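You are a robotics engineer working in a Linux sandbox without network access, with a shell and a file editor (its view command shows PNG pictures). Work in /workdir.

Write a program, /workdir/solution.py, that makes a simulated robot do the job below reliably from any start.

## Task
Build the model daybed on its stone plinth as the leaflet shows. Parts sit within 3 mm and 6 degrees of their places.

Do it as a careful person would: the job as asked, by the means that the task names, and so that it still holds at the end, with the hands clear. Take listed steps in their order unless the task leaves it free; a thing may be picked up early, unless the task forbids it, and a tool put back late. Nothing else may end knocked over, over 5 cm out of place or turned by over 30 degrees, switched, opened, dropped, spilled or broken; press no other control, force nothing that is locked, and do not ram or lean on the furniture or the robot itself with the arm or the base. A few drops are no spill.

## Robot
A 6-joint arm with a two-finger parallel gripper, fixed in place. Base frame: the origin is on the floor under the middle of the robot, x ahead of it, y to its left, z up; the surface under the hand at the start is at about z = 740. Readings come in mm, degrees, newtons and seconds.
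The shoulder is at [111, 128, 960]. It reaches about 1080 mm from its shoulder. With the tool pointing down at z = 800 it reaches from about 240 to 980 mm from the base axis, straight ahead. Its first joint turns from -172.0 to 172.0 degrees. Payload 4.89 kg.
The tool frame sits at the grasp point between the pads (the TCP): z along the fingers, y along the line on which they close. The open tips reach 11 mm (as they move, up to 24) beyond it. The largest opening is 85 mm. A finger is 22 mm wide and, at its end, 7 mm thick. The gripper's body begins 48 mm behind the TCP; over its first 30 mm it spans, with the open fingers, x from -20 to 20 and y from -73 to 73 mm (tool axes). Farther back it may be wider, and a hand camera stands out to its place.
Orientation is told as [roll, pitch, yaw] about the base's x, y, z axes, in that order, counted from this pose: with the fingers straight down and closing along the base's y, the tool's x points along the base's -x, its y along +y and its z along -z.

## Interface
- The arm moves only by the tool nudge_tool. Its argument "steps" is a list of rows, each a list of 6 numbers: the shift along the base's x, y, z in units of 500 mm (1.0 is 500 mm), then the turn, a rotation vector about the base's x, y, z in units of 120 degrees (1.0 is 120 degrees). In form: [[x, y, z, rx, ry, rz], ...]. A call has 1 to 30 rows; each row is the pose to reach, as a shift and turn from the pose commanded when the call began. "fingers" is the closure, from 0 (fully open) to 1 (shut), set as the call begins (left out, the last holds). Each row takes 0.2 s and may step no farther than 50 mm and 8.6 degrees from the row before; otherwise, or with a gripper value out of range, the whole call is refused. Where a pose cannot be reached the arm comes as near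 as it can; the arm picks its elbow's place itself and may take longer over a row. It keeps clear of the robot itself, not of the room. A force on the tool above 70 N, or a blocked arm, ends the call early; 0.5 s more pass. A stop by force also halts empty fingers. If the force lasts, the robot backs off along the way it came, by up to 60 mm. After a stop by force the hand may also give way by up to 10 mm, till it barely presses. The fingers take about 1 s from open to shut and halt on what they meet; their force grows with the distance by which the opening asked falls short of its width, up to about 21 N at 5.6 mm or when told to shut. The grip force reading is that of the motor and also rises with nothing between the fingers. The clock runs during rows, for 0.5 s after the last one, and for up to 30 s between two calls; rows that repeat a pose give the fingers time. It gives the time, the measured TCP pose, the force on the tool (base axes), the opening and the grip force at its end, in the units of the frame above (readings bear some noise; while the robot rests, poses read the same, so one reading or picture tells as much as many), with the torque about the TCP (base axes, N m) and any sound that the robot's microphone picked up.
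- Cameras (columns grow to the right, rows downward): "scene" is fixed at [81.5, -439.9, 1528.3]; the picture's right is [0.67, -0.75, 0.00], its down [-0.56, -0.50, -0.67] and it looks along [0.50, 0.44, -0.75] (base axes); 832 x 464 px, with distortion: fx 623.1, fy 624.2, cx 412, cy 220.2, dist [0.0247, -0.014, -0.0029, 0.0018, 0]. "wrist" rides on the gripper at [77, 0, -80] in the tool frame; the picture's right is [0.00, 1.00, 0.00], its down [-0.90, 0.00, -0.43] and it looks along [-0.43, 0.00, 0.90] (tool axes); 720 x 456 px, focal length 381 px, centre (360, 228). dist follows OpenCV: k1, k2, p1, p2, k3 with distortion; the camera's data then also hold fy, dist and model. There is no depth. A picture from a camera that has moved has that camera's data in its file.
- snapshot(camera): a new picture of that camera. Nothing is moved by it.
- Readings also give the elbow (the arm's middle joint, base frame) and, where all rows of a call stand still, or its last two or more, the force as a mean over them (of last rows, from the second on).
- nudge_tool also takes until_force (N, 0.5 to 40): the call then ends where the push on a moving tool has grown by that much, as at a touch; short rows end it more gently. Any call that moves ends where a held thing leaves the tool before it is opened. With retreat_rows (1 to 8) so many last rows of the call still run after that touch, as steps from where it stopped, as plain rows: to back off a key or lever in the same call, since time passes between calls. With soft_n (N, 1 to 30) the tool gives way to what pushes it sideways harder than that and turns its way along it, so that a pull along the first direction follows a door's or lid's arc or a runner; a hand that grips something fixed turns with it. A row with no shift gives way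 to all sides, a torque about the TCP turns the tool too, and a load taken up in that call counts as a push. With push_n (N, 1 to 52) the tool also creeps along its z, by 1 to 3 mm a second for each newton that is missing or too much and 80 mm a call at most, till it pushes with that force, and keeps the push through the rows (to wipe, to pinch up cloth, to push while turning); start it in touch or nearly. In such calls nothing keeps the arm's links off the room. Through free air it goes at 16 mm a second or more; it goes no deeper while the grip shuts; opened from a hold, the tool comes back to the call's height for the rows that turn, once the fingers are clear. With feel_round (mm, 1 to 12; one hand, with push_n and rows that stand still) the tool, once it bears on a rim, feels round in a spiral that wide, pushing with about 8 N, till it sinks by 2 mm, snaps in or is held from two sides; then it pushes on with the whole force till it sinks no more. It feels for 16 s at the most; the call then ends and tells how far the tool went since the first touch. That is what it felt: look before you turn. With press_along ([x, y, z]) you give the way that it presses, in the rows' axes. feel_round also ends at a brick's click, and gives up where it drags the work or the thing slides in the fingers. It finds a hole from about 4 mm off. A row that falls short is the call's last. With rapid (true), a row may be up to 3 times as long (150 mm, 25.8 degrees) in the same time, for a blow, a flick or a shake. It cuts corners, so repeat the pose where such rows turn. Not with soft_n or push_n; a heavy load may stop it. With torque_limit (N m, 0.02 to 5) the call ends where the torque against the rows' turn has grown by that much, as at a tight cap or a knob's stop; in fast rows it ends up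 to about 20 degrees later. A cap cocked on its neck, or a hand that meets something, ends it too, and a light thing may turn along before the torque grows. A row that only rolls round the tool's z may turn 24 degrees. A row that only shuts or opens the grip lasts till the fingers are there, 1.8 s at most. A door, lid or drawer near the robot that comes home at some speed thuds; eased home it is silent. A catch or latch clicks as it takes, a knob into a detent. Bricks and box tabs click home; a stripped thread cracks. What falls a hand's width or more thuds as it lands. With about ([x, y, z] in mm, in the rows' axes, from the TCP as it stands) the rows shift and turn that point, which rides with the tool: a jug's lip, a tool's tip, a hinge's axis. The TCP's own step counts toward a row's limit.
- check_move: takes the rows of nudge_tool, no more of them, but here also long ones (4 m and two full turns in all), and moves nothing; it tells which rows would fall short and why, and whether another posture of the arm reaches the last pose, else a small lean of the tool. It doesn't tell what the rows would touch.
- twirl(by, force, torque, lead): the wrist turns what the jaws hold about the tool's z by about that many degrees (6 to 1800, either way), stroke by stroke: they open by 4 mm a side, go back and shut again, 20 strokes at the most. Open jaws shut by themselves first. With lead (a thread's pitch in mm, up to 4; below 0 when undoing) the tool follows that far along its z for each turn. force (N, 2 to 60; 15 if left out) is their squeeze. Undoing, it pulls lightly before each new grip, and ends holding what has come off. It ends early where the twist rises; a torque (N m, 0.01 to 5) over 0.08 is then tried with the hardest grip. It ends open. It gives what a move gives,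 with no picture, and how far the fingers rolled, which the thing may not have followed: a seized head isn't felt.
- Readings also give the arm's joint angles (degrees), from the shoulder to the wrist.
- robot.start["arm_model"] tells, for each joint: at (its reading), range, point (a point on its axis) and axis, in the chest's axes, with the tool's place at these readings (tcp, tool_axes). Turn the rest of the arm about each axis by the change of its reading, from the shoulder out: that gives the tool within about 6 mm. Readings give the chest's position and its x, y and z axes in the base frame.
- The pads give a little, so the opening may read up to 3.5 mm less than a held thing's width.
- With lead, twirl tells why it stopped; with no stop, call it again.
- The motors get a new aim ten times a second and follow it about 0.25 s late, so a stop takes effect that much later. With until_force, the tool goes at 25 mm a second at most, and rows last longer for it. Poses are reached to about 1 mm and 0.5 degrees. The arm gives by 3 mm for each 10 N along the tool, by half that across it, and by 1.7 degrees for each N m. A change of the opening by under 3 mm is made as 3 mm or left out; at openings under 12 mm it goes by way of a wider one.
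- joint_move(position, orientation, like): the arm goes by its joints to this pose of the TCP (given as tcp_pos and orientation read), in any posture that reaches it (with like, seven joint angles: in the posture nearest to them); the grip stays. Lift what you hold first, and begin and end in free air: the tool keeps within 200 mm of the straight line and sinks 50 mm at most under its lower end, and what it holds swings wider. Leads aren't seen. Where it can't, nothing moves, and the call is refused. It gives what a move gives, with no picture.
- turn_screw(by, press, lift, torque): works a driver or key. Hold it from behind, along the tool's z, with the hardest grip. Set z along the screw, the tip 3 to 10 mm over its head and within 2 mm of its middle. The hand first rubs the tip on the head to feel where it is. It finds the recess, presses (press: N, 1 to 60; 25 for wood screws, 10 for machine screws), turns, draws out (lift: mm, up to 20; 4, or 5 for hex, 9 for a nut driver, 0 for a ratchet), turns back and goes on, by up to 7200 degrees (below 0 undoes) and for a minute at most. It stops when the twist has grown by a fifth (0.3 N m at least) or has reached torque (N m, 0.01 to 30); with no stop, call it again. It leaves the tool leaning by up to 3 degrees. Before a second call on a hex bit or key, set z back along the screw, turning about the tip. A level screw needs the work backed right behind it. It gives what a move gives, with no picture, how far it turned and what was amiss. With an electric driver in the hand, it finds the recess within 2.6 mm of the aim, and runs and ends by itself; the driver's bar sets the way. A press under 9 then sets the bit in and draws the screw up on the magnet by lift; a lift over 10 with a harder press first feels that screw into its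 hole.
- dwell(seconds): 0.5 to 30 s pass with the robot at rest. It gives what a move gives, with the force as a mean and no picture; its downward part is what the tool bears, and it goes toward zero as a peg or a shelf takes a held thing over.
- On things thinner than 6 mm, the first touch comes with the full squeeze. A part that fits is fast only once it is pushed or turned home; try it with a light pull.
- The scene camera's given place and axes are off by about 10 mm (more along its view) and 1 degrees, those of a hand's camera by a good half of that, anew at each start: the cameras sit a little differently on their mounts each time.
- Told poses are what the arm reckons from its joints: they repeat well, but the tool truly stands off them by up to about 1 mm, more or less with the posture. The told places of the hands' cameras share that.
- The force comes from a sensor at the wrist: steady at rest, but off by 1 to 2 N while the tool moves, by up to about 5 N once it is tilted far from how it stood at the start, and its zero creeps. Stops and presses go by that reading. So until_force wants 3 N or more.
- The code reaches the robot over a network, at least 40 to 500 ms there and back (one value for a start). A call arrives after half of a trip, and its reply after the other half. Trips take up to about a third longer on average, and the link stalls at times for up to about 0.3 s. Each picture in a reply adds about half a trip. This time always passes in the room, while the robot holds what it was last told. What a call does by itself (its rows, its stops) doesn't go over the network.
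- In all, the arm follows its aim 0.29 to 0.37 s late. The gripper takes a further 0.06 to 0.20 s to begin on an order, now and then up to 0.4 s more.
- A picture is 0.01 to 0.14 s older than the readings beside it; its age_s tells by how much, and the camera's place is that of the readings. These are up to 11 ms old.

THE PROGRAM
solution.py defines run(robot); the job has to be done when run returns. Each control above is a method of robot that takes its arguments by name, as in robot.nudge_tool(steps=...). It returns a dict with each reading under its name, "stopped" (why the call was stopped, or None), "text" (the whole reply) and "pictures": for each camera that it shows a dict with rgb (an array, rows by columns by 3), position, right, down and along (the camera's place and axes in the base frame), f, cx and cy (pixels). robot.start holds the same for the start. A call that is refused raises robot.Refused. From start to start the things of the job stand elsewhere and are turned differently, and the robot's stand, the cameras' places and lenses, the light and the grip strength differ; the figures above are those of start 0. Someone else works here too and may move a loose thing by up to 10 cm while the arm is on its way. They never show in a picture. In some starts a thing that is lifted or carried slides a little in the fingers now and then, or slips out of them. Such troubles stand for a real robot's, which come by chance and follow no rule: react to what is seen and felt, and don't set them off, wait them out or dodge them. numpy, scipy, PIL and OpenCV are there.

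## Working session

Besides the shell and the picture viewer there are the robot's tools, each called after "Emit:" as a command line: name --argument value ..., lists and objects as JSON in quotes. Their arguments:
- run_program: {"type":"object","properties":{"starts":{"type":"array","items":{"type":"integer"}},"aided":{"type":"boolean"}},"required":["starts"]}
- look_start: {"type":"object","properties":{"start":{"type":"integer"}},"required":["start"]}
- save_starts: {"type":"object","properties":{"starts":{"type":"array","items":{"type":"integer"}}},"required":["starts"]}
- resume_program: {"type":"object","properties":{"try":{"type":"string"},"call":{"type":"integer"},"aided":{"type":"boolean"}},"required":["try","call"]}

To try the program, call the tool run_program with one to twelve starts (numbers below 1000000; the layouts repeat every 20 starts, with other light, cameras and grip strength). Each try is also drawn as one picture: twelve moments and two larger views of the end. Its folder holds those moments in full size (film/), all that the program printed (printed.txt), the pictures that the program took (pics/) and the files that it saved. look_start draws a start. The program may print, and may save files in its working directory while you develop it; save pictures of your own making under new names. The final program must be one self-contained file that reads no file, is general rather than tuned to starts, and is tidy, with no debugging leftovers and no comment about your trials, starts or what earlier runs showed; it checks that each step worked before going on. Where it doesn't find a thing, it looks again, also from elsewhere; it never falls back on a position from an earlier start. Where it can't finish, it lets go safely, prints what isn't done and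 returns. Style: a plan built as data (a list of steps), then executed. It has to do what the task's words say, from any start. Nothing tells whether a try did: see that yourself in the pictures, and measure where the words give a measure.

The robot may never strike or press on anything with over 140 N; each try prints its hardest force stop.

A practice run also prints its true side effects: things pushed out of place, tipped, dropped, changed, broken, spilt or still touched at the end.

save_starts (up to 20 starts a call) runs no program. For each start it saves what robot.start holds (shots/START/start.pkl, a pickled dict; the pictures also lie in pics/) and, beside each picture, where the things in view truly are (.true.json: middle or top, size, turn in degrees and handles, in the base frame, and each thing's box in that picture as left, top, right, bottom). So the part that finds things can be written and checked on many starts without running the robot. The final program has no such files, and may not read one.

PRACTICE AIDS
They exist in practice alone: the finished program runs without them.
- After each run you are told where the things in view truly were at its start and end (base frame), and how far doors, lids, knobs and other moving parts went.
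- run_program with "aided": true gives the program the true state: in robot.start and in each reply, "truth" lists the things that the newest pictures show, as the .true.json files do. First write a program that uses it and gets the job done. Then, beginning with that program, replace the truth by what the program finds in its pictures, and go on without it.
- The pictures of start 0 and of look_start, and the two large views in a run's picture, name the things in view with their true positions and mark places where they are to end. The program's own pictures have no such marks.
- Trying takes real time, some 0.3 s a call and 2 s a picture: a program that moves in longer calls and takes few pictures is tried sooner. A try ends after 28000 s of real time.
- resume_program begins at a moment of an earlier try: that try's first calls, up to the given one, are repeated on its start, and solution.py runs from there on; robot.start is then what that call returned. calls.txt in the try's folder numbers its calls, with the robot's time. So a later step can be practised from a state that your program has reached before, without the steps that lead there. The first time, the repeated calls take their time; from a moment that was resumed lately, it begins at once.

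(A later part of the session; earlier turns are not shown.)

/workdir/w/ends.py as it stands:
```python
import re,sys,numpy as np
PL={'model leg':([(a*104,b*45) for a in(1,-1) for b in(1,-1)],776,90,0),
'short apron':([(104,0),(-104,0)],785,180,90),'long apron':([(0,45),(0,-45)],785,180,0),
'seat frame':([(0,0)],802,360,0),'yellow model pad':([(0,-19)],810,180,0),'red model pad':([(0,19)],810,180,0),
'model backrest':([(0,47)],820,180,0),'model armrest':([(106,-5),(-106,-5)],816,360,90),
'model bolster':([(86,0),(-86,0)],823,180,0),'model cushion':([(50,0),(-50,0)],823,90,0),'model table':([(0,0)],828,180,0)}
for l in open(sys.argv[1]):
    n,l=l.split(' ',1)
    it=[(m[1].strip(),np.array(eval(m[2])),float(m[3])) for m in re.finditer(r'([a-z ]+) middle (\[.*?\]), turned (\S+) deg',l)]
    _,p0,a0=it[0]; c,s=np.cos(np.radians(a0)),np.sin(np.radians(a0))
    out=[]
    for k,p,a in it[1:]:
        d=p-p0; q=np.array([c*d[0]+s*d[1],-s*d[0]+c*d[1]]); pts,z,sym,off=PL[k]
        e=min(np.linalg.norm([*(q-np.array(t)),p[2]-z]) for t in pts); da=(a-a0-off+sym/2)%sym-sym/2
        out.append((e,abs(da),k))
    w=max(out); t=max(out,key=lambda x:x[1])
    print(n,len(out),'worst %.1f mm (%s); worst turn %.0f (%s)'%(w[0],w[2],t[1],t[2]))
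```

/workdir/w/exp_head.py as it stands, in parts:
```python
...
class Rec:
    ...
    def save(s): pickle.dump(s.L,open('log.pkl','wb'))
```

```bash
cd /workdir && cat > w/e81.txt <<'E'
280 stone plinth middle [574.0, 81.0, 748.0], turned -91.0 degrees; model leg middle [531.0, 185.0, 776.0], turned 179.0 degrees; model leg middle [616.0, -25.0, 776.0], turned 89.0 degrees; model leg middle [526.0, -23.0, 776.0], turned -1.0 degrees; short apron middle [571.0, -24.0, 785.0], turned 179.0 degrees; long apron middle [619.0, 79.0, 785.0], turned 89.0 degrees; seat frame middle [573.0, 80.0, 802.0], turned -91.0 degrees; yellow model pad middle [555.0, 81.0, 810.0], turned -91.0 degrees; red model pad middle [592.0, 79.0, 810.0], turned -91.0 degrees; model backrest middle [620.0, 79.0, 820.0], turned -91.0 degrees; model armrest middle [571.0, 186.0, 816.0], turned -1.0 degrees; model armrest middle [566.0, -26.0, 816.0], turned -1.0 degrees; model bolster middle [572.0, -6.0, 823.0], turned -91.0 degrees; model cushion middle [573.0, 131.0, 823.0], turned 178.0 degrees; model bolster middle [576.0, 166.0, 823.0], turned -91.0 degrees; model cushion middle [572.0, 31.0, 823.0], turned 178.0 degrees
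281 stone plinth middle [596.0, 139.0, 748.0], turned 26.0 degrees; model leg middle [483.0, 134.0, 776.0], turned -64.0 degrees; model leg middle [522.0, 53.0, 776.0], turned 26.0 degrees; model leg middle [709.0, 144.0, 776.0], turned 116.0 degrees; short apron middle [502.0, 94.0, 785.0], turned 116.0 degrees; seat frame middle [596.0, 139.0, 802.0], turned 26.0 degrees; yellow model pad middle [605.0, 122.0, 810.0], turned 26.0 degrees; red model pad middle [588.0, 156.0, 810.0], turned 26.0 degrees; model backrest middle [576.0, 181.0, 820.0], turned -154.0 degrees; model armrest middle [503.0, 88.0, 816.0], turned 116.0 degrees; model armrest middle [693.0, 181.0, 816.0], turned 116.0 degrees; model bolster middle [672.0, 178.0, 823.0], turned 26.0 degrees; model cushion middle [551.0, 117.0, 823.0], turned -153.0 degrees; model bolster middle [519.0, 101.0, 823.0], turned -153.0 degrees; model cushion middle [641.0, 161.0, 823.0], turned -64.0 degrees; model table middle [596.0, 138.0, 828.0], turned 26.0 degrees
282 stone plinth middle [578.0, 191.0, 748.0], turned -89.0 degrees; model leg middle [530.0, 294.0, 776.0], turned -88.0 degrees; model leg middle [536.0, 85.0, 776.0], turned 2.0 degrees; model leg middle [626.0, 88.0, 776.0], turned -89.0 degrees; long apron middle [533.0, 189.0, 785.0], turned 92.0 degrees; short apron middle [581.0, 86.0, 785.0], turned -178.0 degrees; long apron middle [624.0, 192.0, 785.0], turned -88.0 degrees; seat frame middle [578.0, 191.0, 802.0], turned -88.0 degrees; yellow model pad middle [559.0, 190.0, 810.0], turned 92.0 degrees; red model pad middle [598.0, 192.0, 810.0], turned 92.0 degrees; model backrest middle [626.0, 192.0, 820.0], turned -88.0 degrees; model armrest middle [570.0, 296.0, 816.0], turned 2.0 degrees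; model armrest middle [577.0, 85.0, 816.0], turned 2.0 degrees; model bolster middle [581.0, 104.0, 823.0], turned -88.0 degrees; model cushion middle [580.0, 141.0, 823.0], turned 1.0 degrees; model bolster middle [576.0, 277.0, 823.0], turned 92.0 degrees
283 stone plinth middle [626.0, 186.0, 748.0], turned -92.0 degrees; model leg middle [668.0, 80.0, 776.0], turned 178.0 degrees; model leg middle [578.0, 83.0, 776.0], turned -92.0 degrees; model leg middle [584.0, 291.0, 776.0], turned -1.0 degrees; long apron middle [672.0, 184.0, 785.0], turned 88.0 degrees; short apron middle [623.0, 81.0, 785.0], turned 178.0 degrees; seat frame middle [626.0, 185.0, 802.0], turned -92.0 degrees; yellow model pad middle [607.0, 187.0, 810.0], turned 88.0 degrees; red model pad middle [645.0, 185.0, 810.0], turned -92.0 degrees; model backrest middle [673.0, 184.0, 820.0], turned 88.0 degrees; model armrest middle [624.0, 291.0, 816.0], turned -2.0 degrees; model armrest middle [618.0, 80.0, 816.0], turned -2.0 degrees; model bolster middle [629.0, 271.0, 823.0], turned -92.0 degrees; model cushion middle [625.0, 136.0, 823.0], turned 88.0 degrees; model bolster middle [624.0, 100.0, 823.0], turned 88.0 degrees; model cushion middle [628.0, 236.0, 823.0], turned 88.0 degrees
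284 stone plinth middle [576.0, 97.0, 748.0], turned -91.0 degrees; model leg middle [533.0, 202.0, 776.0], turned 89.0 degrees; model leg middle [529.0, -6.0, 776.0], turned 179.0 degrees; model leg middle [620.0, -8.0, 776.0], turned 89.0 degrees; short apron middle [574.0, -8.0, 785.0], turned -1.0 degrees; long apron middle [531.0, 98.0, 785.0], turned 89.0 degrees; seat frame middle [576.0, 97.0, 802.0], turned -91.0 degrees; yellow model pad middle [557.0, 98.0, 810.0], turned 89.0 degrees; red model pad middle [595.0, 97.0, 810.0], turned 89.0 degrees; model backrest middle [623.0, 96.0, 820.0], turned -91.0 degrees; model armrest middle [569.0, -9.0, 816.0], turned -1.0 degrees; model armrest middle [574.0, 203.0, 816.0], turned -1.0 degrees; model bolster middle [575.0, 11.0, 823.0], turned -91.0 degrees; model cushion middle [575.0, 47.0, 823.0], turned 179.0 degrees; model bolster middle [578.0, 183.0, 823.0], turned -91.0 degrees; model cushion middle [577.0, 146.0, 823.0], turned 179.0 degrees
285 stone plinth middle [681.0, -12.0, 748.0], turned -90.0 degrees; model leg middle [727.0, -116.0, 776.0], turned -89.0 degrees; model leg middle [637.0, -116.0, 776.0], turned -179.0 degrees; model leg middle [635.0, 92.0, 776.0], turned 1.0 degrees; long apron middle [636.0, -13.0, 785.0], turned 90.0 degrees; short apron middle [682.0, -117.0, 785.0], turned -179.0 degrees; seat frame middle [681.0, -12.0, 802.0], turned -90.0 degrees; yellow model pad middle [662.0, -11.0, 810.0], turned -90.0 degrees; red model pad middle [700.0, -12.0, 810.0], turned 90.0 degrees; model backrest middle [729.0, -12.0, 820.0], turned 90.0 degrees; model armrest middle [677.0, -118.0, 816.0], turned 0.0 degrees; model armrest middle [677.0, 94.0, 816.0], turned 0.0 degrees; model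 bolster middle [681.0, 74.0, 823.0], turned -89.0 degrees; model cushion middle [681.0, -62.0, 823.0], turned 92.0 degrees; model bolster middle [682.0, -98.0, 823.0], turned 90.0 degrees; model cushion middle [681.0, 38.0, 823.0], turned -1.0 degrees
286 stone plinth middle [675.0, 146.0, 748.0], turned -92.0 degrees; model leg middle [718.0, 41.0, 776.0], turned 179.0 degrees; model leg middle [627.0, 43.0, 776.0], turned -1.0 degrees; model leg middle [633.0, 251.0, 776.0], turned 89.0 degrees; long apron middle [630.0, 147.0, 785.0], turned 89.0 degrees; short apron middle [672.0, 42.0, 785.0], turned -1.0 degrees; long apron middle [721.0, 145.0, 785.0], turned -91.0 degrees; seat frame middle [675.0, 146.0, 802.0], turned -91.0 degrees; yellow model pad middle [656.0, 147.0, 810.0], turned 89.0 degrees; red model pad middle [694.0, 145.0, 810.0], turned -92.0 degrees; model backrest middle [722.0, 144.0, 820.0], turned -92.0 degrees; model armrest middle [673.0, 252.0, 816.0], turned -1.0 degrees; model armrest middle [667.0, 40.0, 816.0], turned -2.0 degrees; model bolster middle [677.0, 231.0, 823.0], turned -91.0 degrees; model cushion middle [674.0, 96.0, 823.0], turned -2.0 degrees; model bolster middle [673.0, 59.0, 823.0], turned -91.0 degrees
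287 stone plinth middle [508.0, -461.0, 748.0], turned -135.0 degrees; model leg middle [402.0, -503.0, 776.0], turned -135.0 degrees; model leg middle [466.0, -567.0, 776.0], turned 45.0 degrees; model leg middle [550.0, -356.0, 776.0], turned 45.0 degrees; short apron middle [433.0, -535.0, 785.0], turned 135.0 degrees; long apron middle [540.0, -494.0, 785.0], turned 45.0 degrees; seat frame middle [507.0, -461.0, 802.0], turned -135.0 degrees; yellow model pad middle [494.0, -447.0, 810.0], turned -135.0 degrees; red model pad middle [520.0, -475.0, 810.0], turned -135.0 degrees; model backrest middle [540.0, -494.0, 820.0], turned -135.0 degrees; model armrest middle [429.0, -532.0, 816.0], turned -45.0 degrees; model armrest middle [579.0, -383.0, 816.0], turned -45.0 degrees; model bolster middle [446.0, -522.0, 823.0], turned 45.0 degrees; model cushion middle [542.0, -426.0, 823.0], turned 47.0 degrees; model bolster middle [568.0, -401.0, 823.0], turned 45.0 degrees; model cushion middle [472.0, -497.0, 823.0], turned 135.0 degrees
288 stone plinth middle [525.0, 137.0, 748.0], turned 130.0 degrees; model leg middle [557.0, 28.0, 776.0], turned 129.0 degrees; model leg middle [424.0, 188.0, 776.0], turned -51.0 degrees; long apron middle [491.0, 108.0, 785.0], turned 130.0 degrees; seat frame middle [526.0, 137.0, 802.0], turned 130.0 degrees; yellow model pad middle [542.0, 149.0, 810.0], turned -50.0 degrees; red model pad middle [512.0, 125.0, 810.0], turned -50.0 degrees; model backrest middle [490.0, 107.0, 820.0], turned -50.0 degrees; model armrest middle [597.0, 59.0, 816.0], turned -140.0 degrees; model armrest middle [462.0, 222.0, 816.0], turned -140.0 degrees; model bolster middle [472.0, 203.0, 823.0], turned -50.0 degrees; model cushion middle [494.0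, 175.0, 823.0], turned -141.0 degrees; model bolster middle [581.0, 71.0, 823.0], turned 129.0 degrees; model cushion middle [558.0, 99.0, 823.0], turned -50.0 degrees; model table middle [526.0, 136.0, 828.0], turned -50.0 degrees
289 stone plinth middle [685.0, 33.0, 748.0], turned -90.0 degrees; model leg middle [640.0, -71.0, 776.0], turned -90.0 degrees; model leg middle [640.0, 137.0, 776.0], turned -179.0 degrees; model leg middle [730.0, -71.0, 776.0], turned 0.0 degrees; short apron middle [684.0, -72.0, 785.0], turned 0.0 degrees; long apron middle [730.0, 33.0, 785.0], turned 90.0 degrees; seat frame middle [684.0, 32.0, 802.0], turned -90.0 degrees; yellow model pad middle [665.0, 32.0, 810.0], turned -90.0 degrees; red model pad middle [703.0, 32.0, 810.0], turned -90.0 degrees; model backrest middle [732.0, 32.0, 820.0], turned -90.0 degrees; model armrest middle [679.0, 138.0, 816.0], turned 0.0 degrees; model armrest middle [679.0, -74.0, 816.0], turned 0.0 degrees; model bolster middle [684.0, 118.0, 823.0], turned -90.0 degrees; model cushion middle [684.0, -16.0, 823.0], turned 0.0 degrees; model bolster middle [684.0, -54.0, 823.0], turned -90.0 degrees; model cushion middle [685.0, 83.0, 823.0], turned 180.0 degrees
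E
python3 w/ends.py w/e81.txt
python3 - <<'E'
from PIL import Image
import glob
ims=[]
for s in range(280,290):
    ps=sorted(glob.glob(f'runs/081_start{s}/pics/*_wrist.png'),key=lambda p:int(p.split('/')[-1].split('_')[0]))
    w=Image.open(ps[-1]).convert('RGB')
    ims.append(w.crop((130,0,590,400)))
W,H=460,400
o=Image.new('RGB',(W*4,H*3))
for i,im in enumerate(ims): o.paste(im,((i%4)*W,(i//4)*H))
o.save('w/a.png')
E
cat runs/079_start*/printed.txt runs/080_start*/printed.txt runs/081_start*/printed.txt >/dev/null
for f in runs/079_start*/printed.txt runs/080_start*/printed.txt runs/081_start*/printed.txt; do cat $f; echo; done | grep . | sed -E 's/(long|short) apron|seat frame|(red|yellow) pad|bolster|cushion|backrest|armrest|low table/X/' | sort | uniq -c
grep -l "not in the fingers" runs/079_start*/printed.txt runs/080_start*/printed.txt runs/081_start*/printed.txt | wc -l
md5sum solution.py w/final_v13.py runs/081_start289/solution.py; python3 w/lint.py; grep -nE "open\(|pickle|imwrite|truth|DBG" solution.py
```

```text
280 15 worst 1.9 mm (red model pad); worst turn 1 (model cushion)
281 15 worst 1.8 mm (model bolster); worst turn 1 (model cushion)
282 15 worst 2.2 mm (model armrest); worst turn 1 (model leg)
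283 15 worst 1.3 mm (model armrest); worst turn 1 (model leg)
284 15 worst 1.2 mm (model armrest); worst turn 0 (model leg)
285 15 worst 1.4 mm (short apron); worst turn 2 (model cushion)
286 15 worst 1.7 mm (model leg); worst turn 1 (model leg)
287 15 worst 1.5 mm (red model pad); worst turn 2 (model cushion)
288 14 worst 2.5 mm (yellow model pad); worst turn 1 (model leg)
289 15 worst 1.4 mm (short apron); worst turn 1 (model leg)
      2 Trying again: no X is to be seen
      1 Trying again: the X does not go in
      1 Trying again: the X does not sit in the fingers as it should
     32 Trying again: the X is not in the fingers
      1 Trying again: the X is not where it was
      2 Trying again: the fingers met something over the X
      3 Trying again: there is no way to take the X
17
aeaa9638a35bb29940b3c6d2dcca48fa  solution.py
aeaa9638a35bb29940b3c6d2dcca48fa  w/final_v13.py
aeaa9638a35bb29940b3c6d2dcca48fa  runs/081_start289/solution.py
```

View /workdir/w/a.png

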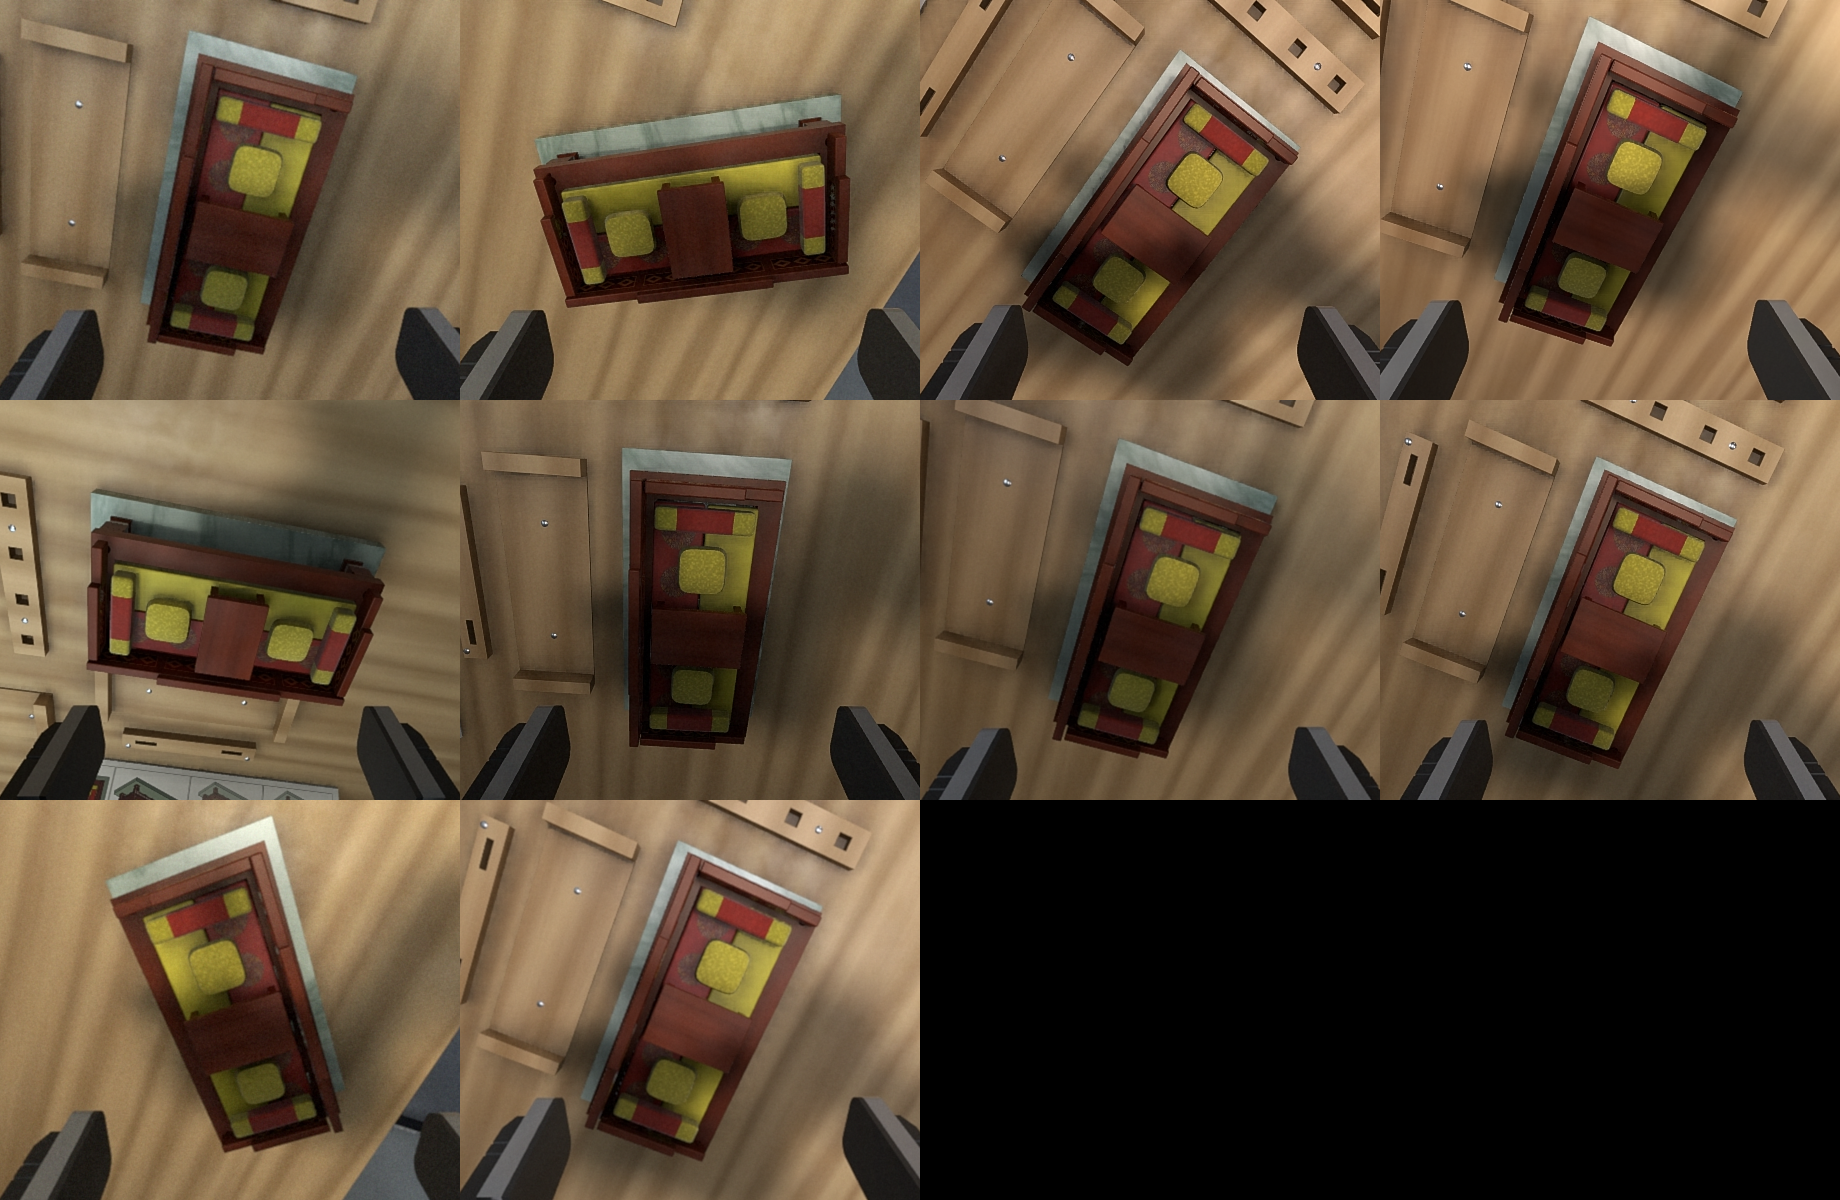

